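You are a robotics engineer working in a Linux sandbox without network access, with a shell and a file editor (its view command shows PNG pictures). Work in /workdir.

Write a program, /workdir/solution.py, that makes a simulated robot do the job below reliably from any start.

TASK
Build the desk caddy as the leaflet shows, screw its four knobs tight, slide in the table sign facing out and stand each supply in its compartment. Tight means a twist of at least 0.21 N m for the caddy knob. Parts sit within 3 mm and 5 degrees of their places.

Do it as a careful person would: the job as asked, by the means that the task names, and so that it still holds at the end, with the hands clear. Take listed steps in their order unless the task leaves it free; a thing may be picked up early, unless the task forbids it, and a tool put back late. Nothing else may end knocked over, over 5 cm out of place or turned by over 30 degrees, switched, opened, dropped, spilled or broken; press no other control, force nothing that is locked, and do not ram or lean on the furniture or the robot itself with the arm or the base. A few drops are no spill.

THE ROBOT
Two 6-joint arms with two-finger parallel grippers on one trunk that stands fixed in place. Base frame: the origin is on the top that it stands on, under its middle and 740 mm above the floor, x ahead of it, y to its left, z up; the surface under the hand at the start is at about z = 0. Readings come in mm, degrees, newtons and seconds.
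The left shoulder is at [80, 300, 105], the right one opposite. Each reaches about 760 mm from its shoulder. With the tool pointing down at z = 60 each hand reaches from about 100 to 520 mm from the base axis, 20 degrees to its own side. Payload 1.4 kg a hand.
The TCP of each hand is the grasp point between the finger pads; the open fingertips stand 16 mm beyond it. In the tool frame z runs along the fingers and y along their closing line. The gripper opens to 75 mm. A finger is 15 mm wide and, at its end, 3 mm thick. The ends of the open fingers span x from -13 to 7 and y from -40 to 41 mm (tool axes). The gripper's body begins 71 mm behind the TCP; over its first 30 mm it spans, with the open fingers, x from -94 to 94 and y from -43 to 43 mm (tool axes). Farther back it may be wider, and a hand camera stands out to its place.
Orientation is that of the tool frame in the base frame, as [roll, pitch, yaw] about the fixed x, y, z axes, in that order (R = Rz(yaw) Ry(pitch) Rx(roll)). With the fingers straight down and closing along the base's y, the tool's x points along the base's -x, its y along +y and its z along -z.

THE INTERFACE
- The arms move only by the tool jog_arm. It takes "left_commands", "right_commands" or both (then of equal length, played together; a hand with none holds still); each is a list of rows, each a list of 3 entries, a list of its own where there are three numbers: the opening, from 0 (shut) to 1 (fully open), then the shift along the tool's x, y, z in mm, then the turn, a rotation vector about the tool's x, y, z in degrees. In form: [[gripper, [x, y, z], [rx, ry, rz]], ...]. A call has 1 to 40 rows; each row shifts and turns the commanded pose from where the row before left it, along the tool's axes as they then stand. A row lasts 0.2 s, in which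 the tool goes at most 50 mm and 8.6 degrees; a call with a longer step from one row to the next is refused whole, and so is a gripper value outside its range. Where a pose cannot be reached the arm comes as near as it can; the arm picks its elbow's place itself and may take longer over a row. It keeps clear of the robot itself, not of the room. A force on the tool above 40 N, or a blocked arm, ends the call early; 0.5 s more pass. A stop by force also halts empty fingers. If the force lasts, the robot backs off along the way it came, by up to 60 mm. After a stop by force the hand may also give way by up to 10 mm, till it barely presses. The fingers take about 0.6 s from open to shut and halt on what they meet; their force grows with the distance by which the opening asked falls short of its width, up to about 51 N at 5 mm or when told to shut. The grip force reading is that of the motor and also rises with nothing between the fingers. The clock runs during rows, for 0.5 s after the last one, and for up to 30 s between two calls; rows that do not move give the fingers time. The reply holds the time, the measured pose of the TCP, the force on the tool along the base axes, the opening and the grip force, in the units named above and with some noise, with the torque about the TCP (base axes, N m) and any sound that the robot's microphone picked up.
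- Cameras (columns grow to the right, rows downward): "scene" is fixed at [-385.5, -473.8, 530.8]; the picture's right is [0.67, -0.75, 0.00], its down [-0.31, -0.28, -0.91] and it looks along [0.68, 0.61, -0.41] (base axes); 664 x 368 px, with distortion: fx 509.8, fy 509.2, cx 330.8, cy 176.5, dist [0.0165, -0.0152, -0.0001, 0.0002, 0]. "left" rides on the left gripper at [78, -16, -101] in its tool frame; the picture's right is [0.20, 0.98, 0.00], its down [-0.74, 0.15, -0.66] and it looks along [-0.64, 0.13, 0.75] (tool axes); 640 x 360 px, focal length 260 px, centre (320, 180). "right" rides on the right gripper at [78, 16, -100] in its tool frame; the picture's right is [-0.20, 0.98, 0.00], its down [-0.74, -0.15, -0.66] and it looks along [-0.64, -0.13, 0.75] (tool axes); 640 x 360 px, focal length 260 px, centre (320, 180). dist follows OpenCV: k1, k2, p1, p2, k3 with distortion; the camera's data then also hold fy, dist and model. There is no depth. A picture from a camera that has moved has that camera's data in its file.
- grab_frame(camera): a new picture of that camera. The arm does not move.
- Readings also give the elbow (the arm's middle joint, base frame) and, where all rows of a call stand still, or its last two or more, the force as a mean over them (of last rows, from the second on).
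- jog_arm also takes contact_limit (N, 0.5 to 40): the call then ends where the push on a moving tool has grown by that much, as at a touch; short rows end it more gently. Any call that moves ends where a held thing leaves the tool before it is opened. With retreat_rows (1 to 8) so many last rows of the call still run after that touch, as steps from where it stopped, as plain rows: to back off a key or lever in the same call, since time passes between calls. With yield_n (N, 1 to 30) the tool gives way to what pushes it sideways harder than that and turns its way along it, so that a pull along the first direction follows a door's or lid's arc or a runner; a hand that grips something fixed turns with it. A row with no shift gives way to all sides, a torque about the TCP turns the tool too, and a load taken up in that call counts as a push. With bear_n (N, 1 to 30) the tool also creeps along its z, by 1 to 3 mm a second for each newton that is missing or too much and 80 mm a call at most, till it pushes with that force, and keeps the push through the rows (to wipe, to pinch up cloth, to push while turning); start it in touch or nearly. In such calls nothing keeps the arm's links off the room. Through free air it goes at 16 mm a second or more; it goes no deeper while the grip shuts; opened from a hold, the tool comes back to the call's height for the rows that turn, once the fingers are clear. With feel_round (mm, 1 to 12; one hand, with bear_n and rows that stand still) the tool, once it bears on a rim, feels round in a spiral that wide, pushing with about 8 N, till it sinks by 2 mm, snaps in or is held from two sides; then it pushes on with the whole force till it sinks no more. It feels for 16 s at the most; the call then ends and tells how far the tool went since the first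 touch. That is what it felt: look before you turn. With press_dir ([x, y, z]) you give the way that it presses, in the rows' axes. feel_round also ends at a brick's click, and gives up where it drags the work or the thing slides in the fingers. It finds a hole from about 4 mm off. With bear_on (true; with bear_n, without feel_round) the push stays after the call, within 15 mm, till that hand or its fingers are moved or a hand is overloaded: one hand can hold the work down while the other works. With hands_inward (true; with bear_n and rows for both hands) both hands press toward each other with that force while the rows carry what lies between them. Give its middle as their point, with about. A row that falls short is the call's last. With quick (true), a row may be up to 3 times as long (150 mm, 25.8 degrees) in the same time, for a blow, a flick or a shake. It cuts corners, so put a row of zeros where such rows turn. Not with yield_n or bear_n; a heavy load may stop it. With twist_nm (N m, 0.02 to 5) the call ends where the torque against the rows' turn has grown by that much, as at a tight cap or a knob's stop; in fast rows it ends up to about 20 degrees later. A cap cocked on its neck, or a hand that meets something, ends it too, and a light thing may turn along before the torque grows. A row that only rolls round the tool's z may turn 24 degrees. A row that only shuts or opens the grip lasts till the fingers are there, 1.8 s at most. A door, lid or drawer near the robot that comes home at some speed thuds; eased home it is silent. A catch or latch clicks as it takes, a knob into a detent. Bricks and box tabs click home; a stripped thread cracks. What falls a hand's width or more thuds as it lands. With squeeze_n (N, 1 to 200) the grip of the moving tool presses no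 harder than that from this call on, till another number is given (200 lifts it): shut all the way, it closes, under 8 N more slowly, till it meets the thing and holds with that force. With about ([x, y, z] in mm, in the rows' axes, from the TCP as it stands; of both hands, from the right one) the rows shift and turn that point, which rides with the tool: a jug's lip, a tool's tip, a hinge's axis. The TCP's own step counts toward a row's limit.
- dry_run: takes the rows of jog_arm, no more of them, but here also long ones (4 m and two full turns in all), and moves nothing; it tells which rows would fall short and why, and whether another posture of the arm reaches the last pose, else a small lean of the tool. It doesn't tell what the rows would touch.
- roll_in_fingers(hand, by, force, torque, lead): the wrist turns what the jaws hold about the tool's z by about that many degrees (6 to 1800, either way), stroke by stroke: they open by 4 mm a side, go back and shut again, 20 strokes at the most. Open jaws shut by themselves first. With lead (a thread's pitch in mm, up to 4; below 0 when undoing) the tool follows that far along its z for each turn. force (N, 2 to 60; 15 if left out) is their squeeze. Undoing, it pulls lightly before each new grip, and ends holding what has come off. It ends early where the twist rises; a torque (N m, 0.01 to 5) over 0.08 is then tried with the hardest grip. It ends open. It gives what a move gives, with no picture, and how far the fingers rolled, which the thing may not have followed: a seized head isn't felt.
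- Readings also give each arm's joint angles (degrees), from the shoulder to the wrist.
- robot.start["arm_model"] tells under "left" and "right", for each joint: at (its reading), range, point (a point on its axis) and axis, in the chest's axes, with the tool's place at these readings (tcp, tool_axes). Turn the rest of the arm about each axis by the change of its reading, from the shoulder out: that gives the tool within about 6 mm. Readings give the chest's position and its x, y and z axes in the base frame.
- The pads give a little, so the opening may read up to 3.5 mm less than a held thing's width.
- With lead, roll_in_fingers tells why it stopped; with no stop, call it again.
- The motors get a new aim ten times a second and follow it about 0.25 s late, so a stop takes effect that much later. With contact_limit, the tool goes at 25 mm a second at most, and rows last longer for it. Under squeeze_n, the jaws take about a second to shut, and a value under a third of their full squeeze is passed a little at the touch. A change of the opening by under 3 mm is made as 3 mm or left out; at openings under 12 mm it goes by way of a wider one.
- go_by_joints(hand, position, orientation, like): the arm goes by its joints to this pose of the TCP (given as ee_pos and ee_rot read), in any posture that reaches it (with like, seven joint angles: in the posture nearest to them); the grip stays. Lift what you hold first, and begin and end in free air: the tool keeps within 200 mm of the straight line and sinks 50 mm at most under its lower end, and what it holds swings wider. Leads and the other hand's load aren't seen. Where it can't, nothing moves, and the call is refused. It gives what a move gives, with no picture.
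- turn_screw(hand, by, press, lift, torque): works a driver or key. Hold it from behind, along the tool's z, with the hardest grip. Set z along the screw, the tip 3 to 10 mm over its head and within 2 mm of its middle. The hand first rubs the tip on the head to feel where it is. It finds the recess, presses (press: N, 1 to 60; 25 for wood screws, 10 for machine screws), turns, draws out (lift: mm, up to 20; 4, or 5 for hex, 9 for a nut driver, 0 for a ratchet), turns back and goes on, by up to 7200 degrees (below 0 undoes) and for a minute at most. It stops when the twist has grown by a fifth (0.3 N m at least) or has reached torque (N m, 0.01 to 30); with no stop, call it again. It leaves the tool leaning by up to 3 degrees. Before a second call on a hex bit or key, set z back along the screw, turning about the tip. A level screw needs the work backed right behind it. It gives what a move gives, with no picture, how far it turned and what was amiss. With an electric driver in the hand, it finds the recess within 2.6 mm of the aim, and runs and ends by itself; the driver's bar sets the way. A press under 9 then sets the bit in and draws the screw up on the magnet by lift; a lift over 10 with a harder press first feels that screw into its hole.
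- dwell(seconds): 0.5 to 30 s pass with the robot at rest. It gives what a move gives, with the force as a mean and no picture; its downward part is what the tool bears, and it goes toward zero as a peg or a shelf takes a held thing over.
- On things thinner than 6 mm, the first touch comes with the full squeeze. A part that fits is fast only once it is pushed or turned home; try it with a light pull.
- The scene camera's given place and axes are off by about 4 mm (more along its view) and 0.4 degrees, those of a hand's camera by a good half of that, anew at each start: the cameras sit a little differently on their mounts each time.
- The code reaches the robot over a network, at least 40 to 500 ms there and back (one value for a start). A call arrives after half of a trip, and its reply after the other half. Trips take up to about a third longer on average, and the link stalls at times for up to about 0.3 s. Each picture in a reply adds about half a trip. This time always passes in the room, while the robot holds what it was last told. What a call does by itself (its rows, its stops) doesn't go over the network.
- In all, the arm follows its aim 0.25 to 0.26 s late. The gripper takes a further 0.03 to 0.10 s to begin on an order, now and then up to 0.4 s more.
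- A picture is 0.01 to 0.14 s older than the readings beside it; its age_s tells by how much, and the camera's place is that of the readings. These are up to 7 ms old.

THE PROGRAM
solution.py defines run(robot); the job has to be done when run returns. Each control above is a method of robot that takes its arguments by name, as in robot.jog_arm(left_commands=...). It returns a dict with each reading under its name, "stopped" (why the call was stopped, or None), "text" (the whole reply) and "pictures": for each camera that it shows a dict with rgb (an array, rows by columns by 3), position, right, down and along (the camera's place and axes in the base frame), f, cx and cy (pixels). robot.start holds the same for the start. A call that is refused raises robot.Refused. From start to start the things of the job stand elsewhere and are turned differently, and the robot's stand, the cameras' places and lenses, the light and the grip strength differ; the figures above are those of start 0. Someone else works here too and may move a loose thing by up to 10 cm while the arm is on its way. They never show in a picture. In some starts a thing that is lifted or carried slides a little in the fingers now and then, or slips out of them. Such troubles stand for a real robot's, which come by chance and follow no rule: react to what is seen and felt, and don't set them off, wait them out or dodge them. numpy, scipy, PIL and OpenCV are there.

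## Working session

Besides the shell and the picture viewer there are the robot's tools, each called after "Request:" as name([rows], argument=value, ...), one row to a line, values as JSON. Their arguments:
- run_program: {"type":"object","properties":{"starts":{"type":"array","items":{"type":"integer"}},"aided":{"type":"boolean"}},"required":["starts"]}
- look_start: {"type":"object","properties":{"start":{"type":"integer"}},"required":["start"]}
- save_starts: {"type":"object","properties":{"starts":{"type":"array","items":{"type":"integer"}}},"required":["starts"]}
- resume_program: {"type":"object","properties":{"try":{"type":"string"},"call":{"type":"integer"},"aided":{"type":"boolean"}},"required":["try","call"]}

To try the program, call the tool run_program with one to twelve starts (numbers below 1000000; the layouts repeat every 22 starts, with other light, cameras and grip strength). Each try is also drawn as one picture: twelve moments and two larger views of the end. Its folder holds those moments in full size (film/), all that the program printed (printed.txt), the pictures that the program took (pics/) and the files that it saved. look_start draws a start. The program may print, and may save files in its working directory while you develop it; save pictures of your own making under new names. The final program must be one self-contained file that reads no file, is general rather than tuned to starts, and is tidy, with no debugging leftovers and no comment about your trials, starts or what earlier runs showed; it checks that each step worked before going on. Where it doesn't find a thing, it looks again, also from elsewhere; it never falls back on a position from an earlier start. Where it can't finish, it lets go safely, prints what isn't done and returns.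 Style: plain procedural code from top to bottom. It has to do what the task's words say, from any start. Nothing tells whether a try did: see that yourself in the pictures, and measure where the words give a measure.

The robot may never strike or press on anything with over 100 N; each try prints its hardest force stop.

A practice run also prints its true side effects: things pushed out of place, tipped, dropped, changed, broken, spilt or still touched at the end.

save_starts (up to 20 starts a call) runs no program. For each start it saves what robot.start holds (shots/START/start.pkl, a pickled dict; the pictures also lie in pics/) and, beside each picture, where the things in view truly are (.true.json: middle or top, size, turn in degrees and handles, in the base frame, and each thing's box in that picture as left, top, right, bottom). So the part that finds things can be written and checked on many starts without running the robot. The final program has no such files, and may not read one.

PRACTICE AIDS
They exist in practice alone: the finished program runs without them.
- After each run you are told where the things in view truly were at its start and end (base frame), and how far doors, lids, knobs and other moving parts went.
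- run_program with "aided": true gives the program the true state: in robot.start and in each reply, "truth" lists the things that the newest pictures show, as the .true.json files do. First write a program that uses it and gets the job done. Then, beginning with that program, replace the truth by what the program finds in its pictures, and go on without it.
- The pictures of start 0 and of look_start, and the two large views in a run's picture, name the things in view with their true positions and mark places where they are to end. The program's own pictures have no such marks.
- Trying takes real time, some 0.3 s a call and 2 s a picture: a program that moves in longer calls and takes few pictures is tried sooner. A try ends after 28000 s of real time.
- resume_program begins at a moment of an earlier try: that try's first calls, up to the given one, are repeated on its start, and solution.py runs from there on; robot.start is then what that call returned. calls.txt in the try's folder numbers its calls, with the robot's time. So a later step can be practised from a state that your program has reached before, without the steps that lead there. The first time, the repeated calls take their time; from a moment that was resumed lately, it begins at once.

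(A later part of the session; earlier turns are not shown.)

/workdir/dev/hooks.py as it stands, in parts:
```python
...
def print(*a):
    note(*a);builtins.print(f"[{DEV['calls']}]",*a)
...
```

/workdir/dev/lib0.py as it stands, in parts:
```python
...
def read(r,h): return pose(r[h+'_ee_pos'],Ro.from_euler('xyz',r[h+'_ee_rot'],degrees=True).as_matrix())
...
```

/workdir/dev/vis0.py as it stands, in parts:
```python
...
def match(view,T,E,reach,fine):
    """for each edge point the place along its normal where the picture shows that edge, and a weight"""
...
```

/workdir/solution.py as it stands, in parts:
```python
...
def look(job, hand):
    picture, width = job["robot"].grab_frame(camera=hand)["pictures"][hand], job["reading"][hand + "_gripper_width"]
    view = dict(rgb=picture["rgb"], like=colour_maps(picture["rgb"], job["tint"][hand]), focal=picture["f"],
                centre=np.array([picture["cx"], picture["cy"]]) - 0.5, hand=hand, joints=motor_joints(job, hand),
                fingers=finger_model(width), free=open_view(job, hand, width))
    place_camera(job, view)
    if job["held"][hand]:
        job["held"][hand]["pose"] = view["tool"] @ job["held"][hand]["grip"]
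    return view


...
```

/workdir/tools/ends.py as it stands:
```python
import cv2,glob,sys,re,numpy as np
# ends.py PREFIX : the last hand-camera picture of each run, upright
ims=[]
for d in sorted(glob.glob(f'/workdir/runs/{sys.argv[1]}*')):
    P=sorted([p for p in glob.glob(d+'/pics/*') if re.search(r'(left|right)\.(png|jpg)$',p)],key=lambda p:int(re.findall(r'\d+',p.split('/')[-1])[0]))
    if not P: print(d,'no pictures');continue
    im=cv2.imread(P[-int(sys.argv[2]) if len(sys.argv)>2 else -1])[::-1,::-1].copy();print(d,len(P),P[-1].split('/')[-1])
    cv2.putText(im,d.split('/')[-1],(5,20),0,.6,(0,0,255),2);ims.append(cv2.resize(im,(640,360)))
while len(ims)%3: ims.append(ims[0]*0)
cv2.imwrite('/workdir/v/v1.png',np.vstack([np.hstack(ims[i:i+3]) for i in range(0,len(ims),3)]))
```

Request:
run_program(starts=[570,571,572,573,574,575,576,577,578,579,580,584])

```text
start 570: the program ran to its end; ended at 2037 s after 1221 calls; force stops 0; side effects: none; picture: runs/068_start570/film.png
truly, at the start (base frame, mm): caddy base middle [214.0, -140.0, 40.0], turned 9.0 degrees; corner post middle [350.0, 49.0, 33.0], turned -39.0 degrees; corner post middle [106.0, 118.0, 33.0], turned -13.0 degrees; corner post middle [29.0, 157.0, 33.0], turned 148.0 degrees; corner post middle [185.0, 157.0, 33.0], turned 66.0 degrees; red caddy wall middle [153.0, 55.0, 36.0], turned -90.0 degrees; yellow caddy wall middle [244.0, 55.0, 36.0], turned -90.0 degrees; green caddy wall middle [288.0, 55.0, 36.0], turned -90.0 degrees; blue caddy wall middle [200.0, 55.0, 36.0], turned -90.0 degrees; lower divider middle [205.0, -305.0, 35.0], turned -90.0 degrees; upper divider middle [245.0, -305.0, 35.0], turned -90.0 degrees; table sign middle [140.0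, -305.0, 30.0], turned -90.0 degrees; crayon tube middle [353.0, -131.0, 51.0], turned 144.0 degrees; glue stick middle [3.0, -131.0, 55.0], turned -137.0 degrees; glue bottle middle [302.0, -397.0, 65.0], turned 7.0 degrees; caddy knob middle [516.0, -374.0, 7.0], turned 21.0 degrees
truly, at the end (base frame, mm): caddy base middle [196.0, -102.0, 40.0], turned -8.0 degrees; corner post middle [150.0, -40.0, 40.0], turned -98.0 degrees; corner post middle [135.0, -148.0, 40.0], turned -8.0 degrees; corner post middle [257.0, -56.0, 40.0], turned 172.0 degrees; corner post middle [242.0, -163.0, 40.0], turned 82.0 degrees; red caddy wall middle [188.0, -156.0, 41.0], turned -8.0 degrees; yellow caddy wall middle [247.0, -109.0, 41.0], turned 82.0 degrees; green caddy wall middle [203.0, -50.0, 41.0], turned 172.0 degrees; blue caddy wall middle [144.0, -95.0, 41.0], turned -98.0 degrees; lower divider middle [196.0, -102.0, 40.0], turned 172.0 degrees; upper divider middle [196.0, -101.0, 40.0], turned -98.0 degrees; table sign middle [188.0, -159.0, 63.0], turned -8.0 degrees; crayon tube middle [166.0, -124.0, 61.0], turned 135.0 degrees; glue bottle middle [222.0, -81.0, 75.0], turned 58.0 degrees; pencil tube middle [173.0, -75.0, 66.0], turned -117.0 degrees; caddy knob middle [242.0, -163.0, 80.0], turned -146.0 degrees
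The caddy is built and filled.

start 571: the program ran to its end; ended at 2025 s after 1153 calls; force stops 0; side effects: none; picture: runs/068_start571/film.png
truly, at the start (base frame, mm): caddy base middle [261.0, 130.0, 40.0], turned -98.0 degrees; corner post middle [16.0, 443.0, 33.0], turned -38.0 degrees; corner post middle [475.0, 447.0, 33.0], turned -61.0 degrees; corner post middle [298.0, 436.0, 33.0], turned 143.0 degrees; corner post middle [399.0, 388.0, 33.0], turned 65.0 degrees; red caddy wall middle [203.0, 305.0, 36.0], turned -90.0 degrees; yellow caddy wall middle [294.0, 305.0, 36.0], turned -90.0 degrees; green caddy wall middle [338.0, 305.0, 36.0], turned -90.0 degrees; blue caddy wall middle [250.0, 305.0, 36.0], turned -90.0 degrees; lower divider middle [255.0, -55.0, 35.0], turned -90.0 degrees; upper divider middle [295.0, -55.0, 35.0], turned -90.0 degrees; table sign middle [190.0, -55.0, 30.0], turned -90.0 degrees; crayon tube middle [337.0, -207.0, 51.0], turned -142.0 degrees; glue stick middle [394.0, -141.0, 55.0], turned 161.0 degrees; glue bottle middle [106.0, -74.0, 65.0], turned 21.0 degrees; pencil tube middle [387.0, -4.0, 56.0], turned -104.0 degrees
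truly, at the end (base frame, mm): caddy base middle [269.0, 127.0, 40.0], turned -94.0 degrees; corner post middle [319.0, 70.0, 40.0], turned 86.0 degrees; corner post middle [327.0, 177.0, 40.0], turned 176.0 degrees; corner post middle [211.0, 77.0, 40.0], turned -4.0 degrees; red caddy wall middle [214.0, 131.0, 41.0], turned -94.0 degrees; yellow caddy wall middle [265.0, 75.0, 41.0], turned -4.0 degrees; green caddy wall middle [321.0, 123.0, 41.0], turned 86.0 degrees; blue caddy wall middle [273.0, 179.0, 41.0], turned 176.0 degrees; lower divider middle [269.0, 127.0, 40.0], turned -94.0 degrees; upper divider middle [269.0, 127.0, 40.0], turned -4.0 degrees; crayon tube middle [246.0, 153.0, 61.0], turned -90.0 degrees; glue stick middle [240.0, 103.0, 65.0], turned 143.0 degrees; glue bottle middle [289.0, 102.0, 75.0], turned 63.0 degrees; pencil tube middle [293.0, 150.0, 66.0], turned -75.0 degrees; caddy knob middle [319.0, 70.0, 80.0], turned -145.0 degrees; caddy knob middle [327.0, 177.0, 80.0], turned -132.0 degrees
The caddy is built and filled.

start 572: the program ran to its end; ended at 1793 s after 1101 calls; force stops 0; side effects: none; picture: runs/068_start572/film.png
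truly, at the start (base frame, mm): caddy base middle [263.0, 215.0, 40.0], turned 87.0 degrees; corner post middle [234.0, 522.0, 33.0], turned 33.0 degrees; corner post middle [325.0, 504.0, 33.0], turned 103.0 degrees; corner post middle [297.0, 580.0, 33.0], turned -103.0 degrees; corner post middle [320.0, 632.0, 33.0], turned 33.0 degrees; red caddy wall middle [203.0, 405.0, 36.0], turned -90.0 degrees; yellow caddy wall middle [294.0, 405.0, 36.0], turned -90.0 degrees; green caddy wall middle [338.0, 405.0, 36.0], turned -90.0 degrees; blue caddy wall middle [250.0, 405.0, 36.0], turned -90.0 degrees; lower divider middle [255.0, 45.0, 35.0], turned -90.0 degrees; upper divider middle [295.0, 45.0, 35.0], turned -90.0 degrees; table sign middle [190.0, 45.0, 30.0], turned -90.0 degrees; crayon tube middle [364.0, 60.0, 51.0], turned 76.0 degrees; glue stick middle [125.0, -156.0, 55.0], turned -11.0 degrees; glue bottle middle [73.0, 125.0, 65.0], turned -99.0 degrees; pencil tube middle [219.0, -61.0, 56.0], turned 62.0 degrees
truly, at the end (base frame, mm): caddy base middle [292.0, 216.0, 40.0], turned 108.0 degrees; corner post middle [327.0, 285.0, 40.0], turned -162.0 degrees; corner post middle [361.0, 182.0, 40.0], turned 108.0 degrees; corner post middle [224.0, 251.0, 40.0], turned -72.0 degrees; corner post middle [258.0, 148.0, 40.0], turned 18.0 degrees; red caddy wall middle [345.0, 233.0, 41.0], turned 108.0 degrees; yellow caddy wall middle [276.0, 266.0, 41.0], turned -162.0 degrees; green caddy wall middle [243.0, 201.0, 41.0], turned -72.0 degrees; blue caddy wall middle [308.0, 167.0, 41.0], turned 18.0 degrees; lower divider middle [292.0, 216.0, 40.0], turned -72.0 degrees; upper divider middle [292.0, 216.0, 40.0], turned 18.0 degrees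; table sign middle [348.0, 234.0, 63.0], turned 108.0 degrees; crayon tube middle [321.0, 199.0, 61.0], turned 109.0 degrees; glue stick middle [308.0, 249.0, 65.0], turned -22.0 degrees; glue bottle middle [259.0, 230.0, 75.0], turned -7.0 degrees; pencil tube middle [274.0, 184.0, 66.0], turned 110.0 degrees
Trouble: no hand can get on with the post
Trouble: no hand can get on with the post
The caddy is built and filled.

start 573: the program ran to its end; ended at 2114 s after 1329 calls; force stops 0; side effects: none; picture: runs/068_start573/film.png
truly, at the start (base frame, mm): caddy base middle [253.0, -191.0, 40.0], turned -105.0 degrees; corner post middle [141.0, 173.0, 33.0], turned 91.0 degrees; corner post middle [245.0, 131.0, 33.0], turned 111.0 degrees; corner post middle [347.0, -75.0, 33.0], turned 108.0 degrees; red caddy wall middle [203.0, 5.0, 36.0], turned -90.0 degrees; yellow caddy wall middle [294.0, 5.0, 36.0], turned -90.0 degrees; green caddy wall middle [338.0, 5.0, 36.0], turned -90.0 degrees; blue caddy wall middle [250.0, 5.0, 36.0], turned -90.0 degrees; lower divider middle [255.0, -355.0, 35.0], turned -90.0 degrees; upper divider middle [295.0, -355.0, 35.0], turned -90.0 degrees; table sign middle [190.0, -355.0, 30.0], turned -90.0 degrees; crayon tube middle [168.0, -454.0, 51.0], turned 129.0 degrees; glue stick middle [374.0, -379.0, 55.0], turned -103.0 degrees; glue bottle middle [100.0, -418.0, 65.0], turned -37.0 degrees; pencil tube middle [456.0, -368.0, 56.0], turned 81.0 degrees; caddy knob middle [320.0, 104.0, 7.0], turned 9.0 degrees
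truly, at the end (base frame, mm): caddy base middle [261.0, -164.0, 40.0], turned 76.0 degrees; corner post middle [300.0, -230.0, 40.0], turned 76.0 degrees; corner post middle [326.0, -125.0, 40.0], turned 166.0 degrees; corner post middle [195.0, -203.0, 40.0], turned -14.0 degrees; corner post middle [222.0, -98.0, 40.0], turned -104.0 degrees; red caddy wall middle [314.0, -178.0, 41.0], turned 76.0 degrees; yellow caddy wall middle [273.0, -114.0, 41.0], turned 166.0 degrees; green caddy wall middle [210.0, -151.0, 41.0], turned -104.0 degrees; blue caddy wall middle [248.0, -215.0, 41.0], turned -14.0 degrees; lower divider middle [261.0, -164.0, 40.0], turned -104.0 degrees; upper divider middle [261.0, -164.0, 40.0], turned -15.0 degrees; table sign middle [318.0, -179.0, 63.0], turned 76.0 degrees; crayon tube middle [277.0, -197.0, 61.0], turned -110.0 degrees; glue stick middle [290.0, -148.0, 65.0], turned -45.0 degrees; glue bottle middle [240.0, -135.0, 75.0], turned 145.0 degrees; pencil tube middle [229.0, -182.0, 66.0], turned 127.0 degrees
The caddy is built and filled.

start 574: the program ran to its end; ended at 1881 s after 1280 calls; force stops 0; side effects: none; picture: runs/068_start574/film.png
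truly, at the start (base frame, mm): caddy base middle [278.0, -180.0, 40.0], turned 100.0 degrees; corner post middle [126.0, 36.0, 33.0], turned -101.0 degrees; corner post middle [412.0, -51.0, 33.0], turned 168.0 degrees; corner post middle [178.0, 112.0, 33.0], turned -153.0 degrees; corner post middle [417.0, 74.0, 33.0], turned 68.0 degrees; red caddy wall middle [203.0, 5.0, 36.0], turned -90.0 degrees; yellow caddy wall middle [294.0, 5.0, 36.0], turned -90.0 degrees; green caddy wall middle [338.0, 5.0, 36.0], turned -90.0 degrees; blue caddy wall middle [250.0, 5.0, 36.0], turned -90.0 degrees; lower divider middle [255.0, -355.0, 35.0], turned -90.0 degrees; upper divider middle [295.0, -355.0, 35.0], turned -90.0 degrees; crayon tube middle [349.0, -464.0, 51.0], turned 164.0 degrees; glue stick middle [265.0, -526.0, 55.0], turned 3.0 degrees; glue bottle middle [432.0, -410.0, 65.0], turned 125.0 degrees; pencil tube middle [412.0, -510.0, 56.0], turned 168.0 degrees; caddy knob middle [133.0, -218.0, 7.0], turned -127.0 degrees
truly, at the end (base frame, mm): caddy base middle [308.0, -200.0, 40.0], turned -25.0 degrees; corner post middle [380.0, -174.0, 40.0], turned 155.0 degrees; corner post middle [334.0, -272.0, 40.0], turned 65.0 degrees; corner post middle [237.0, -226.0, 40.0], turned -25.0 degrees; corner post middle [282.0, -129.0, 40.0], turned -115.0 degrees; red caddy wall middle [285.0, -250.0, 41.0], turned -25.0 degrees; yellow caddy wall middle [355.0, -222.0, 41.0], turned 65.0 degrees; green caddy wall middle [330.0, -153.0, 41.0], turned 155.0 degrees; blue caddy wall middle [261.0, -178.0, 41.0], turned -115.0 degrees; lower divider middle [308.0, -201.0, 40.0], turned -25.0 degrees; upper divider middle [308.0, -201.0, 40.0], turned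 65.0 degrees; table sign middle [283.0, -253.0, 63.0], turned -25.0 degrees; crayon tube middle [272.0, -214.0, 61.0], turned 152.0 degrees; glue stick middle [319.0, -234.0, 65.0], turned -6.0 degrees; glue bottle middle [338.0, -189.0, 75.0], turned 145.0 degrees; pencil tube middle [292.0, -168.0, 66.0], turned -172.0 degrees
The caddy is built and filled.

start 575: the program ran to its end; ended at 2335 s after 1271 calls; force stops 0; side effects: none; picture: runs/068_start575/film.png
truly, at the start (base frame, mm): caddy base middle [230.0, 215.0, 40.0], turned 142.0 degrees; corner post middle [130.0, 450.0, 33.0], turned 148.0 degrees; corner post middle [251.0, 546.0, 33.0], turned -113.0 degrees; corner post middle [160.0, 550.0, 33.0], turned -127.0 degrees; corner post middle [396.0, 527.0, 33.0], turned -14.0 degrees; red caddy wall middle [203.0, 405.0, 36.0], turned -90.0 degrees; yellow caddy wall middle [294.0, 405.0, 36.0], turned -90.0 degrees; green caddy wall middle [338.0, 405.0, 36.0], turned -90.0 degrees; blue caddy wall middle [250.0, 405.0, 36.0], turned -90.0 degrees; lower divider middle [255.0, 45.0, 35.0], turned -90.0 degrees; upper divider middle [295.0, 45.0, 35.0], turned -90.0 degrees; table sign middle [190.0, 45.0, 30.0], turned -90.0 degrees; crayon tube middle [80.0, 63.0, 51.0], turned 169.0 degrees; glue stick middle [576.0, -25.0, 55.0], turned 123.0 degrees; glue bottle middle [-1.0, 152.0, 65.0], turned -177.0 degrees; pencil tube middle [391.0, -231.0, 56.0], turned -7.0 degrees
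truly, at the end (base frame, mm): caddy base middle [301.0, 231.0, 40.0], turned 123.0 degrees; corner post middle [226.0, 247.0, 40.0], turned -57.0 degrees; corner post middle [285.0, 156.0, 40.0], turned 33.0 degrees; corner post middle [376.0, 215.0, 40.0], turned 123.0 degrees; corner post middle [317.0, 306.0, 40.0], turned -147.0 degrees; red caddy wall middle [347.0, 261.0, 41.0], turned 123.0 degrees; yellow caddy wall middle [273.0, 274.0, 41.0], turned -147.0 degrees; green caddy wall middle [258.0, 203.0, 41.0], turned -57.0 degrees; blue caddy wall middle [330.0, 187.0, 41.0], turned 33.0 degrees; lower divider middle [301.0, 231.0, 40.0], turned -57.0 degrees; upper divider middle [301.0, 231.0, 40.0], turned -147.0 degrees; table sign middle [350.0, 263.0, 63.0], turned 123.0 degrees; crayon tube middle [334.0, 223.0, 61.0], turned -68.0 degrees; glue stick middle [308.0, 264.0, 65.0], turned 166.0 degrees; glue bottle middle [264.0, 238.0, 75.0], turned -68.0 degrees; pencil tube middle [291.0, 195.0, 66.0], turned 161.0 degrees
The caddy is built and filled.

start 576: the program ran to its end; ended at 1987 s after 1337 calls; force stops 0; side effects: none; picture: runs/068_start576/film.png
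truly, at the start (base frame, mm): caddy base middle [244.0, 15.0, 40.0], turned 75.0 degrees; corner post middle [88.0, 22.0, 33.0], turned -63.0 degrees; corner post middle [191.0, 295.0, 33.0], turned 78.0 degrees; corner post middle [432.0, 227.0, 33.0], turned 12.0 degrees; corner post middle [368.0, 347.0, 33.0], turned -54.0 degrees; red caddy wall middle [203.0, 205.0, 36.0], turned -90.0 degrees; yellow caddy wall middle [294.0, 205.0, 36.0], turned -90.0 degrees; green caddy wall middle [338.0, 205.0, 36.0], turned -90.0 degrees; blue caddy wall middle [250.0, 205.0, 36.0], turned -90.0 degrees; lower divider middle [255.0, -155.0, 35.0], turned -90.0 degrees; upper divider middle [295.0, -155.0, 35.0], turned -90.0 degrees; table sign middle [190.0, -155.0, 30.0], turned -90.0 degrees; crayon tube middle [94.0, -132.0, 51.0], turned 8.0 degrees; glue stick middle [140.0, -191.0, 55.0], turned 144.0 degrees; glue bottle middle [391.0, -91.0, 65.0], turned -13.0 degrees; pencil tube middle [339.0, -192.0, 56.0], turned -50.0 degrees
truly, at the end (base frame, mm): caddy base middle [241.0, 13.0, 40.0], turned -13.0 degrees; corner post middle [176.0, -28.0, 40.0], turned -13.0 degrees; corner post middle [282.0, -52.0, 40.0], turned 77.0 degrees; corner post middle [200.0, 77.0, 40.0], turned -103.0 degrees; corner post middle [306.0, 54.0, 40.0], turned 167.0 degrees; red caddy wall middle [229.0, -41.0, 41.0], turned -13.0 degrees; yellow caddy wall middle [292.0, 1.0, 41.0], turned 77.0 degrees; green caddy wall middle [252.0, 64.0, 41.0], turned 168.0 degrees; blue caddy wall middle [190.0, 24.0, 41.0], turned -103.0 degrees; lower divider middle [240.0, 13.0, 40.0], turned -13.0 degrees; upper divider middle [295.0, -155.0, 35.0], turned -90.0 degrees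; table sign middle [190.0, -155.0, 30.0], turned -90.0 degrees; crayon tube middle [94.0, -132.0, 51.0], turned 8.0 degrees; glue stick middle [140.0, -191.0, 55.0], turned 144.0 degrees; glue bottle middle [391.0, -91.0, 65.0], turned -13.0 degrees; pencil tube middle [339.0, -192.0, 56.0], turned -50.0 degrees
Trouble: the lower divider does not sit in its seat
Trouble: the lower divider is nowhere to be seen
Trouble: the lower divider is nowhere to be seen
Trouble: the lower divider is nowhere to be seen
Trouble: the lower divider is nowhere to be seen
Trouble: the lower divider is nowhere to be seen
Trouble: the lower divider is nowhere to be seen
Trouble: the lower divider is nowhere to be seen
Trouble: the lower divider is nowhere to be seen
Not done: glue bottle, crayon tube, glue stick, pencil tube, upper divider, lower divider, table sign, knob, knob, knob, knob

start 577: the program ran to its end; ended at 1829 s after 1189 calls; force stops 0; side effects: none; picture: runs/068_start577/film.png
truly, at the start (base frame, mm): caddy base middle [262.0, 4.0, 40.0], turned -78.0 degrees; corner post middle [252.0, 331.0, 33.0], turned -177.0 degrees; corner post middle [448.0, 265.0, 33.0], turned -175.0 degrees; corner post middle [145.0, 286.0, 33.0], turned 81.0 degrees; corner post middle [155.0, 411.0, 33.0], turned 61.0 degrees; red caddy wall middle [203.0, 205.0, 36.0], turned -90.0 degrees; yellow caddy wall middle [294.0, 205.0, 36.0], turned -90.0 degrees; green caddy wall middle [338.0, 205.0, 36.0], turned -90.0 degrees; blue caddy wall middle [250.0, 205.0, 36.0], turned -90.0 degrees; lower divider middle [255.0, -155.0, 35.0], turned -90.0 degrees; upper divider middle [295.0, -155.0, 35.0], turned -90.0 degrees; table sign middle [190.0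, -155.0, 30.0], turned -90.0 degrees; crayon tube middle [255.0, -287.0, 51.0], turned 101.0 degrees; glue stick middle [364.0, -273.0, 55.0], turned -36.0 degrees; glue bottle middle [356.0, -170.0, 65.0], turned 73.0 degrees; pencil tube middle [122.0, -174.0, 56.0], turned -145.0 degrees
truly, at the end (base frame, mm): caddy base middle [247.0, 50.0, 40.0], turned 2.0 degrees; corner post middle [195.0, -6.0, 40.0], turned 2.0 degrees; corner post middle [191.0, 102.0, 40.0], turned -88.0 degrees; corner post middle [298.0, 106.0, 40.0], turned -178.0 degrees; corner post middle [303.0, -2.0, 40.0], turned 92.0 degrees; red caddy wall middle [249.0, -5.0, 41.0], turned 2.0 degrees; yellow caddy wall middle [299.0, 51.0, 41.0], turned 92.0 degrees; green caddy wall middle [245.0, 102.0, 41.0], turned -178.0 degrees; blue caddy wall middle [195.0, 48.0, 41.0], turned -87.0 degrees; lower divider middle [247.0, 50.0, 40.0], turned 2.0 degrees; upper divider middle [247.0, 50.0, 40.0], turned -88.0 degrees; table sign middle [249.0, -9.0, 63.0], turned 2.0 degrees; crayon tube middle [223.0, 20.0, 61.0], turned 150.0 degrees; glue stick middle [274.0, 24.0, 65.0], turned 57.0 degrees; glue bottle middle [274.0, 77.0, 75.0], turned -149.0 degrees; pencil tube middle [218.0, 76.0, 66.0], turned -142.0 degrees
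The caddy is built and filled.

start 578: the program ran to its end; ended at 2258 s after 1231 calls; force stops 0; side effects: none; picture: runs/068_start578/film.png
truly, at the start (base frame, mm): caddy base middle [273.0, 127.0, 40.0], turned 75.0 degrees; corner post middle [119.0, 144.0, 33.0], turned 130.0 degrees; corner post middle [139.0, 406.0, 33.0], turned -176.0 degrees; corner post middle [330.0, 424.0, 33.0], turned -85.0 degrees; corner post middle [58.0, 481.0, 33.0], turned 84.0 degrees; red caddy wall middle [203.0, 305.0, 36.0], turned -90.0 degrees; yellow caddy wall middle [294.0, 305.0, 36.0], turned -90.0 degrees; green caddy wall middle [338.0, 305.0, 36.0], turned -90.0 degrees; blue caddy wall middle [250.0, 305.0, 36.0], turned -90.0 degrees; lower divider middle [255.0, -55.0, 35.0], turned -90.0 degrees; upper divider middle [295.0, -55.0, 35.0], turned -90.0 degrees; table sign middle [190.0, -55.0, 30.0], turned -90.0 degrees; crayon tube middle [320.0, -214.0, 51.0], turned 122.0 degrees; glue stick middle [80.0, -67.0, 55.0], turned -179.0 degrees; glue bottle middle [428.0, -239.0, 65.0], turned -59.0 degrees; pencil tube middle [216.0, -121.0, 56.0], turned 67.0 degrees
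truly, at the end (base frame, mm): caddy base middle [283.0, 140.0, 40.0], turned 101.0 degrees; corner post middle [346.0, 97.0, 40.0], turned 101.0 degrees; corner post middle [326.0, 203.0, 40.0], turned -169.0 degrees; corner post middle [220.0, 183.0, 40.0], turned -80.0 degrees; corner post middle [239.0, 77.0, 40.0], turned 11.0 degrees; red caddy wall middle [337.0, 150.0, 41.0], turned 101.0 degrees; yellow caddy wall middle [273.0, 191.0, 41.0], turned -169.0 degrees; green caddy wall middle [232.0, 131.0, 41.0], turned -80.0 degrees; blue caddy wall middle [292.0, 89.0, 41.0], turned 10.0 degrees; lower divider middle [283.0, 140.0, 40.0], turned -80.0 degrees; upper divider middle [283.0, 140.0, 40.0], turned 10.0 degrees; table sign middle [340.0, 151.0, 63.0], turned 101.0 degrees; crayon tube middle [309.0, 119.0, 61.0], turned -153.0 degrees; glue stick middle [302.0, 169.0, 65.0], turned -109.0 degrees; glue bottle middle [252.0, 159.0, 75.0], turned -110.0 degrees; pencil tube middle [260.0, 110.0, 66.0], turned 106.0 degrees
The caddy is built and filled.

start 579: the program ran to its end; ended at 1914 s after 1237 calls; force stops 0; side effects: none; picture: runs/068_start579/film.png
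truly, at the start (base frame, mm): caddy base middle [260.0, -130.0, 40.0], turned -90.0 degrees; corner post middle [161.0, 170.0, 33.0], turned -154.0 degrees; corner post middle [232.0, 173.0, 33.0], turned -30.0 degrees; corner post middle [270.0, 229.0, 33.0], turned -178.0 degrees; red caddy wall middle [203.0, 55.0, 36.0], turned -90.0 degrees; green caddy wall middle [338.0, 55.0, 36.0], turned -90.0 degrees; lower divider middle [255.0, -305.0, 35.0], turned -90.0 degrees; upper divider middle [295.0, -305.0, 35.0], turned -90.0 degrees; table sign middle [190.0, -305.0, 30.0], turned -90.0 degrees; crayon tube middle [560.0, -423.0, 51.0], turned -29.0 degrees; glue stick middle [428.0, -300.0, 55.0], turned 145.0 degrees; glue bottle middle [96.0, -442.0, 65.0], turned 94.0 degrees; pencil tube middle [207.0, -447.0, 56.0], turned -55.0 degrees; caddy knob middle [126.0, -249.0, 7.0], turned 15.0 degrees; caddy knob middle [414.0, -422.0, 7.0], turned -118.0 degrees; caddy knob middle [366.0, -58.0, 7.0], turned 177.0 degrees
truly, at the end (base frame, mm): caddy base middle [244.0, -100.0, 40.0], turned -93.0 degrees; corner post middle [296.0, -157.0, 40.0], turned 87.0 degrees; corner post middle [193.0, -43.0, 40.0], turned -93.0 degrees; corner post middle [188.0, -151.0, 40.0], turned -3.0 degrees; corner post middle [301.0, -49.0, 40.0], turned 177.0 degrees; red caddy wall middle [189.0, -98.0, 41.0], turned -93.0 degrees; yellow caddy wall middle [242.0, -152.0, 41.0], turned -3.0 degrees; green caddy wall middle [296.0, -103.0, 41.0], turned 87.0 degrees; blue caddy wall middle [247.0, -49.0, 41.0], turned 177.0 degrees; lower divider middle [245.0, -101.0, 40.0], turned -93.0 degrees; upper divider middle [245.0, -100.0, 40.0], turned -3.0 degrees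; table sign middle [186.0, -97.0, 63.0], turned -93.0 degrees; crayon tube middle [221.0, -75.0, 61.0], turned -19.0 degrees; glue stick middle [215.0, -127.0, 65.0], turned -173.0 degrees; glue bottle middle [265.0, -129.0, 75.0], turned -103.0 degrees; pencil tube middle [272.0, -81.0, 66.0], turned -72.0 degrees
The caddy is built and filled.

start 580: the program ran to its end; ended at 2070 s after 1222 calls; force stops 0; side effects: none; picture: runs/068_start580/film.png
truly, at the start (base frame, mm): caddy base middle [161.0, -69.0, 40.0], turned -62.0 degrees; corner post middle [388.0, 200.0, 33.0], turned 44.0 degrees; corner post middle [362.0, -97.0, 33.0], turned -89.0 degrees; corner post middle [44.0, 158.0, 33.0], turned 166.0 degrees; corner post middle [258.0, 340.0, 33.0], turned -91.0 degrees; red caddy wall middle [203.0, 105.0, 36.0], turned -90.0 degrees; yellow caddy wall middle [294.0, 105.0, 36.0], turned -90.0 degrees; green caddy wall middle [338.0, 105.0, 36.0], turned -90.0 degrees; blue caddy wall middle [250.0, 105.0, 36.0], turned -90.0 degrees; lower divider middle [255.0, -255.0, 35.0], turned -90.0 degrees; upper divider middle [295.0, -255.0, 35.0], turned -90.0 degrees; table sign middle [190.0, -255.0, 30.0], turned -90.0 degrees; crayon tube middle [310.0, -372.0, 51.0], turned -170.0 degrees; glue stick middle [216.0, -377.0, 55.0], turned 144.0 degrees; glue bottle middle [115.0, -100.0, 29.0], turned 157.0 degrees; pencil tube middle [473.0, -386.0, 56.0], turned 116.0 degrees
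truly, at the end (base frame, mm): caddy base middle [134.0, -45.0, 40.0], turned -43.0 degrees; corner post middle [57.0, -48.0, 40.0], turned -42.0 degrees; corner post middle [137.0, -121.0, 40.0], turned 48.0 degrees; corner post middle [210.0, -41.0, 40.0], turned 137.0 degrees; corner post middle [131.0, 32.0, 40.0], turned -133.0 degrees; red caddy wall middle [96.0, -85.0, 41.0], turned -43.0 degrees; yellow caddy wall middle [172.0, -80.0, 41.0], turned 47.0 degrees; green caddy wall middle [169.0, -6.0, 41.0], turned 137.0 degrees; blue caddy wall middle [95.0, -10.0, 41.0], turned -133.0 degrees; lower divider middle [134.0, -45.0, 40.0], turned 137.0 degrees; upper divider middle [134.0, -45.0, 40.0], turned -133.0 degrees; table sign middle [94.0, -88.0, 63.0], turned -43.0 degrees; crayon tube middle [98.0, -49.0, 61.0], turned -153.0 degrees; glue stick middle [135.0, -82.0, 65.0], turned -95.0 degrees; glue bottle middle [167.0, -45.0, 75.0], turned 29.0 degrees; pencil tube middle [131.0, -7.0, 66.0], turned 177.0 degrees
The caddy is built and filled.

start 584: the program ran to its end; ended at 1947 s after 1281 calls; force stops 0; side effects: none; picture: runs/068_start584/film.png
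truly, at the start (base frame, mm): caddy base middle [188.0, -55.0, 40.0], turned -108.0 degrees; corner post middle [388.0, 72.0, 33.0], turned -173.0 degrees; corner post middle [395.0, 232.0, 33.0], turned -173.0 degrees; corner post middle [273.0, 222.0, 33.0], turned -111.0 degrees; corner post middle [23.0, 122.0, 33.0], turned -60.0 degrees; yellow caddy wall middle [294.0, 105.0, 36.0], turned -90.0 degrees; green caddy wall middle [338.0, 105.0, 36.0], turned -90.0 degrees; blue caddy wall middle [250.0, 105.0, 36.0], turned -90.0 degrees; lower divider middle [255.0, -255.0, 35.0], turned -90.0 degrees; upper divider middle [295.0, -255.0, 35.0], turned -90.0 degrees; table sign middle [190.0, -255.0, 30.0], turned -90.0 degrees; crayon tube middle [390.0, -94.0, 51.0], turned 167.0 degrees; glue stick middle [393.0, -165.0, 55.0], turned 31.0 degrees; glue bottle middle [39.0, -157.0, 65.0], turned 104.0 degrees; pencil tube middle [317.0, -149.0, 56.0], turned 97.0 degrees; caddy knob middle [397.0, 298.0, 7.0], turned 162.0 degrees
truly, at the end (base frame, mm): caddy base middle [156.0, -47.0, 40.0], turned -102.0 degrees; corner post middle [197.0, -111.0, 40.0], turned 78.0 degrees; corner post middle [219.0, -5.0, 40.0], turned 168.0 degrees; corner post middle [114.0, 18.0, 40.0], turned -102.0 degrees; red caddy wall middle [102.0, -35.0, 41.0], turned -102.0 degrees; yellow caddy wall middle [145.0, -98.0, 41.0], turned -12.0 degrees; green caddy wall middle [206.0, -57.0, 41.0], turned 78.0 degrees; blue caddy wall middle [166.0, 4.0, 41.0], turned 168.0 degrees; lower divider middle [156.0, -47.0, 40.0], turned 78.0 degrees; upper divider middle [155.0, -47.0, 40.0], turned 168.0 degrees; table sign middle [98.0, -34.0, 63.0], turned -102.0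 degrees; crayon tube middle [136.0, -15.0, 61.0], turned 66.0 degrees; glue stick middle [123.0, -67.0, 65.0], turned 35.0 degrees; glue bottle middle [174.0, -77.0, 75.0], turned 93.0 degrees; pencil tube middle [187.0, -27.0, 66.0], turned 85.0 degrees; caddy knob middle [114.0, 18.0, 80.0], turned 52.0 degrees
The caddy is built and filled.
```

```bash
cd /workdir; cmp solution.py final_068.py; sort -k2 -n /tmp/mem.log | tail -1; python3 tools/ends.py 068 | tail -12; ls runs/068_start576; ls runs/068_start576/pics | wc -l; awk '{print $1,$2,$4}' runs/068_start576/calls.txt | sed -n 500,620p | tr '\n' ';' | sed 's/jog_arm/j/g; s/grab_frame/G/g; s/dry_run/d/g'
```

```text
11:13:56 2323
/workdir/runs/068_start570 298 1282_right.png
/workdir/runs/068_start571 284 1217_left.png
/workdir/runs/068_start572 271 1161_left.png
/workdir/runs/068_start573 329 1391_right.png
/workdir/runs/068_start574 319 1341_right.png
/workdir/runs/068_start575 309 1335_left.png
/workdir/runs/068_start576 378 1398_right.png
/workdir/runs/068_start577 285 1248_left.png
/workdir/runs/068_start578 299 1295_left.png
/workdir/runs/068_start579 314 1298_right.png
/workdir/runs/068_start580 306 1284_left.png
/workdir/runs/068_start584 312 1343_left.png
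calls.txt
film
film.png
pics
printed.txt
solution.py
758
500 782.4 d;501 784.2 j;502 784.4 G;503 785.5 d;504 787.9 j;505 788.2 G;506 789.4 d;507 790.7 j;508 791.0 G;509 793.3 j;510 793.9 d;511 799.2 j;512 799.5 d;513 802.6 j;514 802.9 G;515 803.3 d;516 805.7 j;517 805.9 G;518 806.3 d;519 809.5 j;520 809.8 G;521 810.5 d;522 816.3 j;523 816.5 d;524 820.1 j;525 820.4 G;526 820.8 d;527 822.4 j;528 822.6 G;529 823.0 d;530 825.2 j;531 825.4 G;532 827.1 d;533 830.8 j;534 831.1 d;535 834.2 j;536 834.5 G;537 834.9 d;538 837.1 j;539 837.3 G;540 837.8 d;541 839.7 j;542 840.0 G;543 840.4 d;544 843.7 j;545 844.0 G;546 844.8 d;547 849.4 j;548 849.7 d;549 856.0 j;550 856.3 G;551 856.7 d;552 859.5 j;553 859.7 G;554 860.1 d;555 864.7 j;556 864.9 G;557 865.5 d;558 867.6 j;559 867.9 G;560 870.1 d;561 873.9 j;562 874.2 d;563 877.3 j;564 877.6 G;565 878.0 d;566 883.7 j;567 884.0 G;568 884.4 d;569 887.2 j;570 887.4 G;571 887.8 d;572 891.0 j;573 891.2 G;574 891.6 d;575 895.8 j;576 896.0 G;577 896.5 d;578 901.2 j;579 901.5 G;580 901.9 d;581 907.7 j;582 907.9 G;583 908.3 d;584 910.7 j;585 910.9 G;586 911.7 d;587 917.6 j;588 917.9 d;589 920.2 j;590 920.5 G;591 920.9 d;592 923.8 j;593 924.1 G;594 924.5 d;595 926.8 j;596 927.1 G;597 927.5 d;598 929.5 j;599 929.7 G;600 930.1 d;601 933.5 j;602 933.7 G;603 934.1 d;604 939.5 j;605 939.8 G;606 940.2 d;607 942.6 j;608 942.8 G;609 943.2 d;610 947.0 j;611 947.2 G;612 950.1 j;613 950.7 d;614 956.6 j;615 956.9 d;616 960.5 j;617 960.7 G;618 961.1 d;619 963.3 j;620 963.5 G;
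```

View /workdir/v/v1.png

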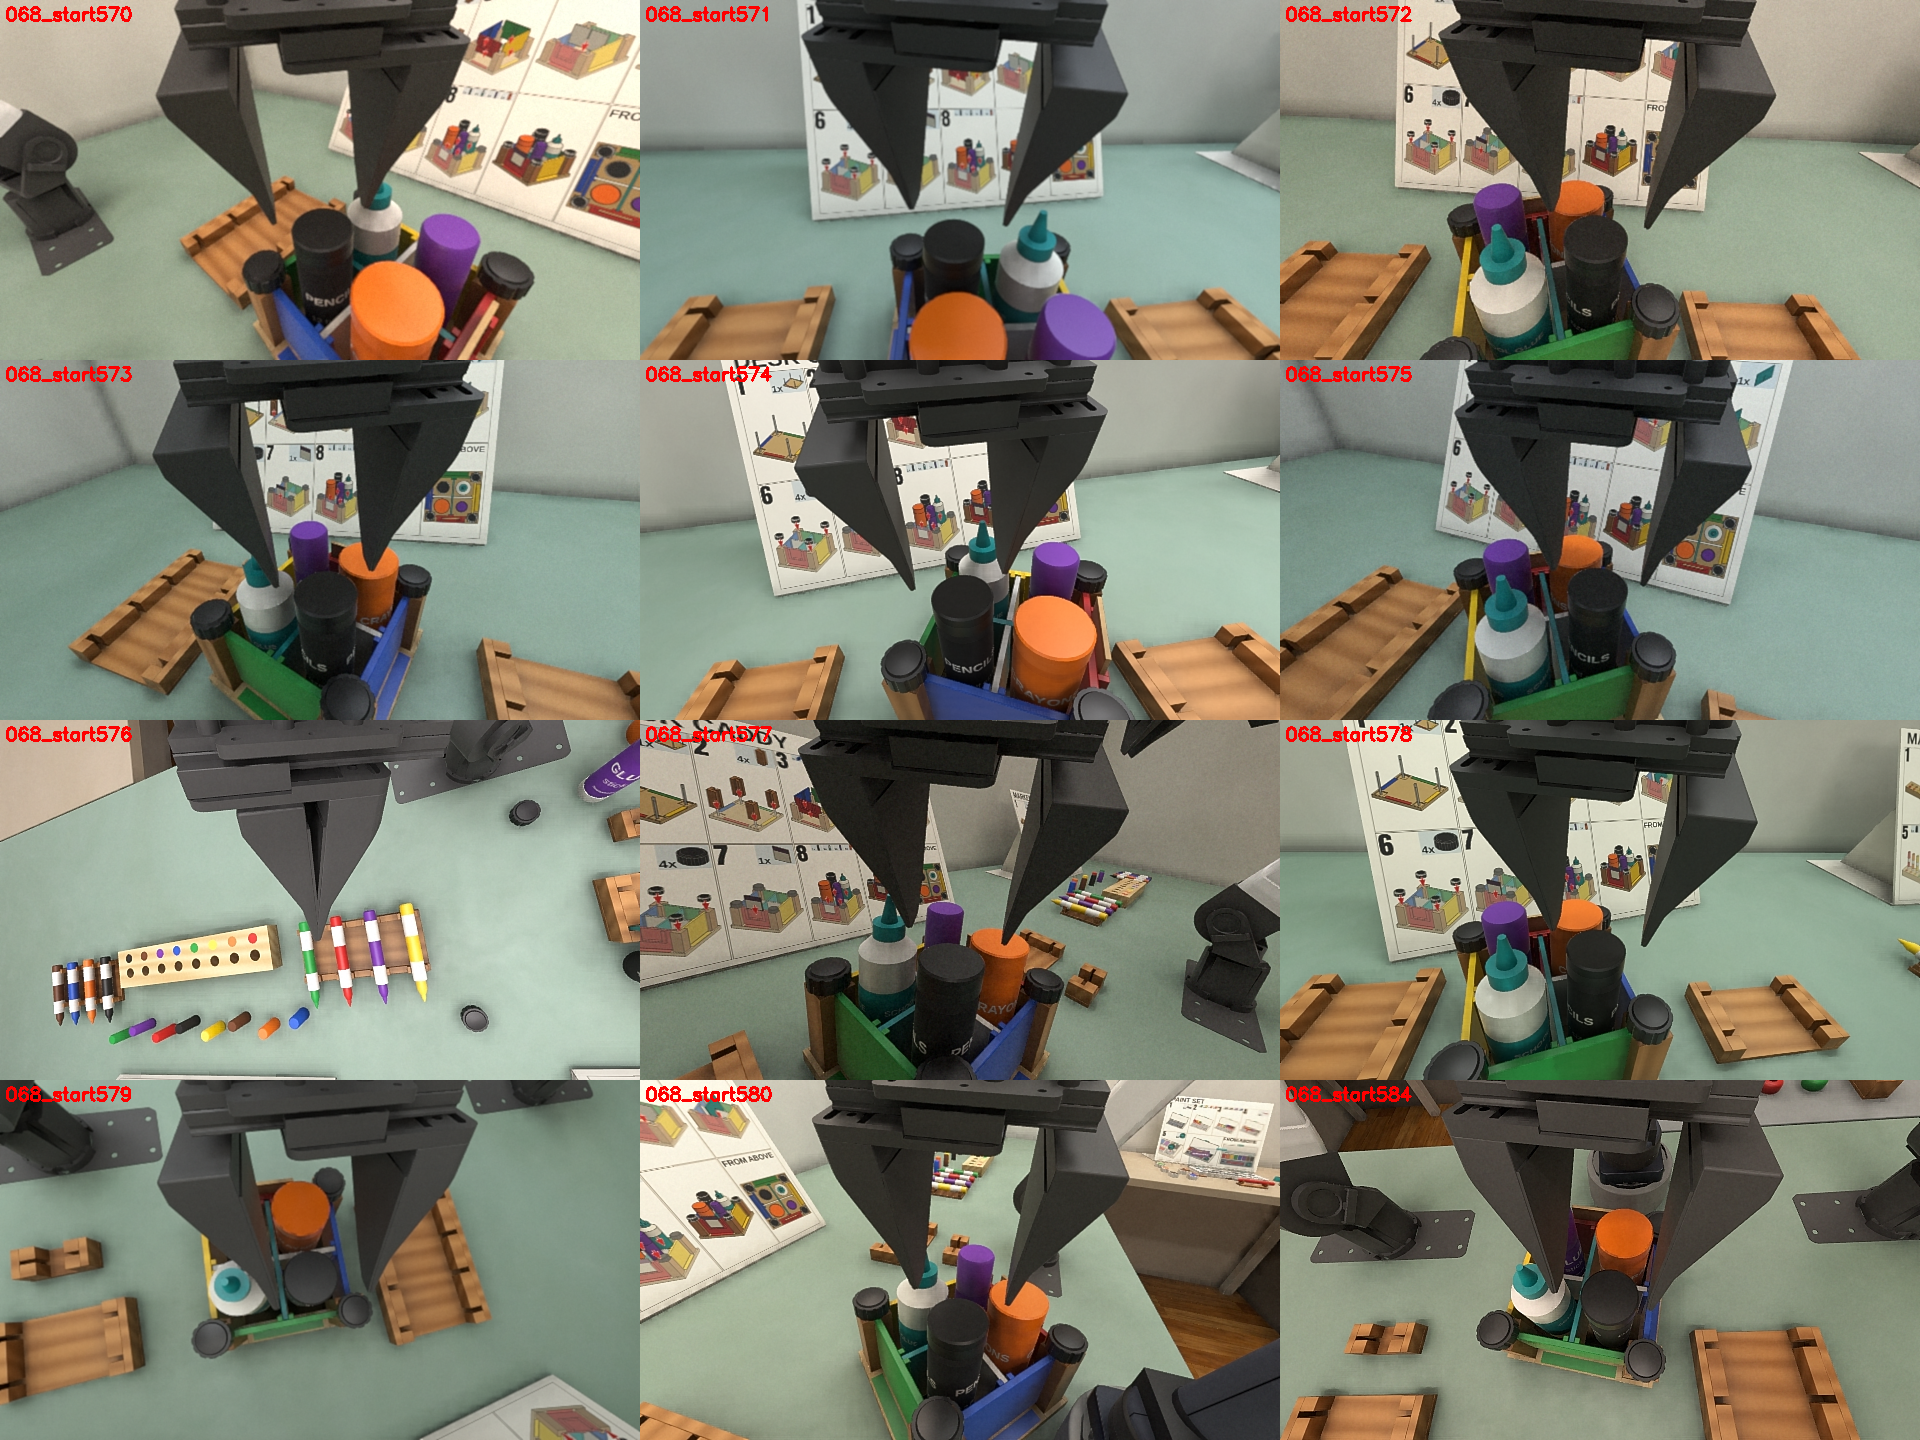

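```bash
cd /workdir && cp -r runs/068_start576 /workdir/keep576 && python3 - <<'EOF'
import glob,cv2,numpy as np,re
d='/workdir/keep576'
G=[int(l.split()[0]) for l in open(d+'/calls.txt') if 'grab_frame' in l]
P=sorted([p for p in glob.glob(d+'/pics/*.png') if not p.split('/')[-1].startswith('000')],key=lambda p:int(p.split('/')[-1].split('_')[0]))
print(len(G),len(P));M=dict(zip(G,P));cs=[c for c in G if c<=508][-4:];print([(c,M[c]) for c in cs])
ims=[cv2.imread(M[c])[::-1,::-1] for c in cs]
cv2.imwrite('v/v1.png',np.vstack([np.hstack(ims[:2]),np.hstack(ims[2:])]))
print(open(M[cs[0]].replace('.png','.json')).read()[:500])
import collections
S=collections.defaultdict(list)
for f in glob.glob('runs/0[456]*/notes.txt'):
    for l in open(f):
        m=re.match(r'\[(\d+) \d+s\] seated ([a-z ]+) ([\d.]+) ([\d.]+) \[(.*)\]',l)
        if m: S[m[2]].append((float(m[3]),float(m[4]),np.abs(np.array(m[5].split(),float)).max()))
for k,v in S.items():
    v=np.array(v);print(k,len(v),'share',np.percentile(v[:,0],[0,3,10,50]).round(2),'colour',np.percentile(v[:,1],[0,3,10,50]).round(2),'miss',np.percentile(v[:,2],[50,90,97,100]).round(1))
EOF
```

```text
376 376
[(499, '/workdir/keep576/pics/547_right.png'), (502, '/workdir/keep576/pics/550_right.png'), (505, '/workdir/keep576/pics/553_right.png'), (508, '/workdir/keep576/pics/556_right.png')]
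{"position": [306.0, -17.9, 202.0], "right": [-0.4137, -0.909, -0.0513], "down": [-0.6802, 0.2711, 0.6811], "along": [-0.6051, 0.3166, -0.7304], "f": 260.0, "cx": 320.0, "cy": 180.0, "age_s": 0.078}
post 367 share [0.66 0.77 0.82 0.91] colour [0.92 0.94 0.95 0.97] miss [1.2 2.5 3.1 4.5]
red wall 88 share [0.69 0.74 0.77 0.87] colour [0.8  0.83 0.86 0.96] miss [0.9 1.3 1.4 1.7]
green wall 89 share [0.63 0.73 0.82 0.93] colour [0.61 0.64 0.69 0.83] miss [0.6 1.4 1.6 1.8]
blue wall 89 share [0.71 0.76 0.86 0.94] colour [0.57 0.66 0.69 0.83] miss [0.7 1.5 1.7 1.9]
yellow wall 88 share [0.51 0.73 0.77 0.95] colour [0.87 0.9  0.93 0.96] miss [0.8 1.3 1.5 1.7]
lower divider 89 share [0.78 0.95 0.96 0.99] colour [0.31 0.44 0.48 0.57] miss [0.7 1.1 1.3 5.4]
upper divider 88 share [0.9  0.92 0.94 0.97] colour [0.51 0.54 0.56 0.61] miss [0.7 1.7 2.5 5.4]
knob 332 share [0.58 0.68 0.79 0.91] colour [0.78 0.8  0.82 0.89] miss [1.2 1.6 1.9 2.6]
table sign 80 share [0.   0.7  0.81 0.89] colour [0.17 0.45 0.51 0.58] miss [0.7 1.3 1.5 5.8]
glue bottle 79 share [0.72 0.75 0.78 0.85] colour [0.78 0.83 0.86 0.9 ] miss [2.8 3.7 4.1 4.8]
crayon tube 78 share [0.31 0.65 0.81 0.91] colour [0.03 0.35 0.55 0.83] miss [2.  3.2 3.9 4.5]
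glue stick 76 share [0.62 0.7  0.78 0.92] colour [0.83 0.88 0.9  0.93] miss [1.7 2.7 3.8 7.4]
pencil tube 73 share [0.33 0.5  0.62 0.79] colour [0.65 0.69 0.8  0.94] miss [1.6 3.1 3.7 4.5]
```

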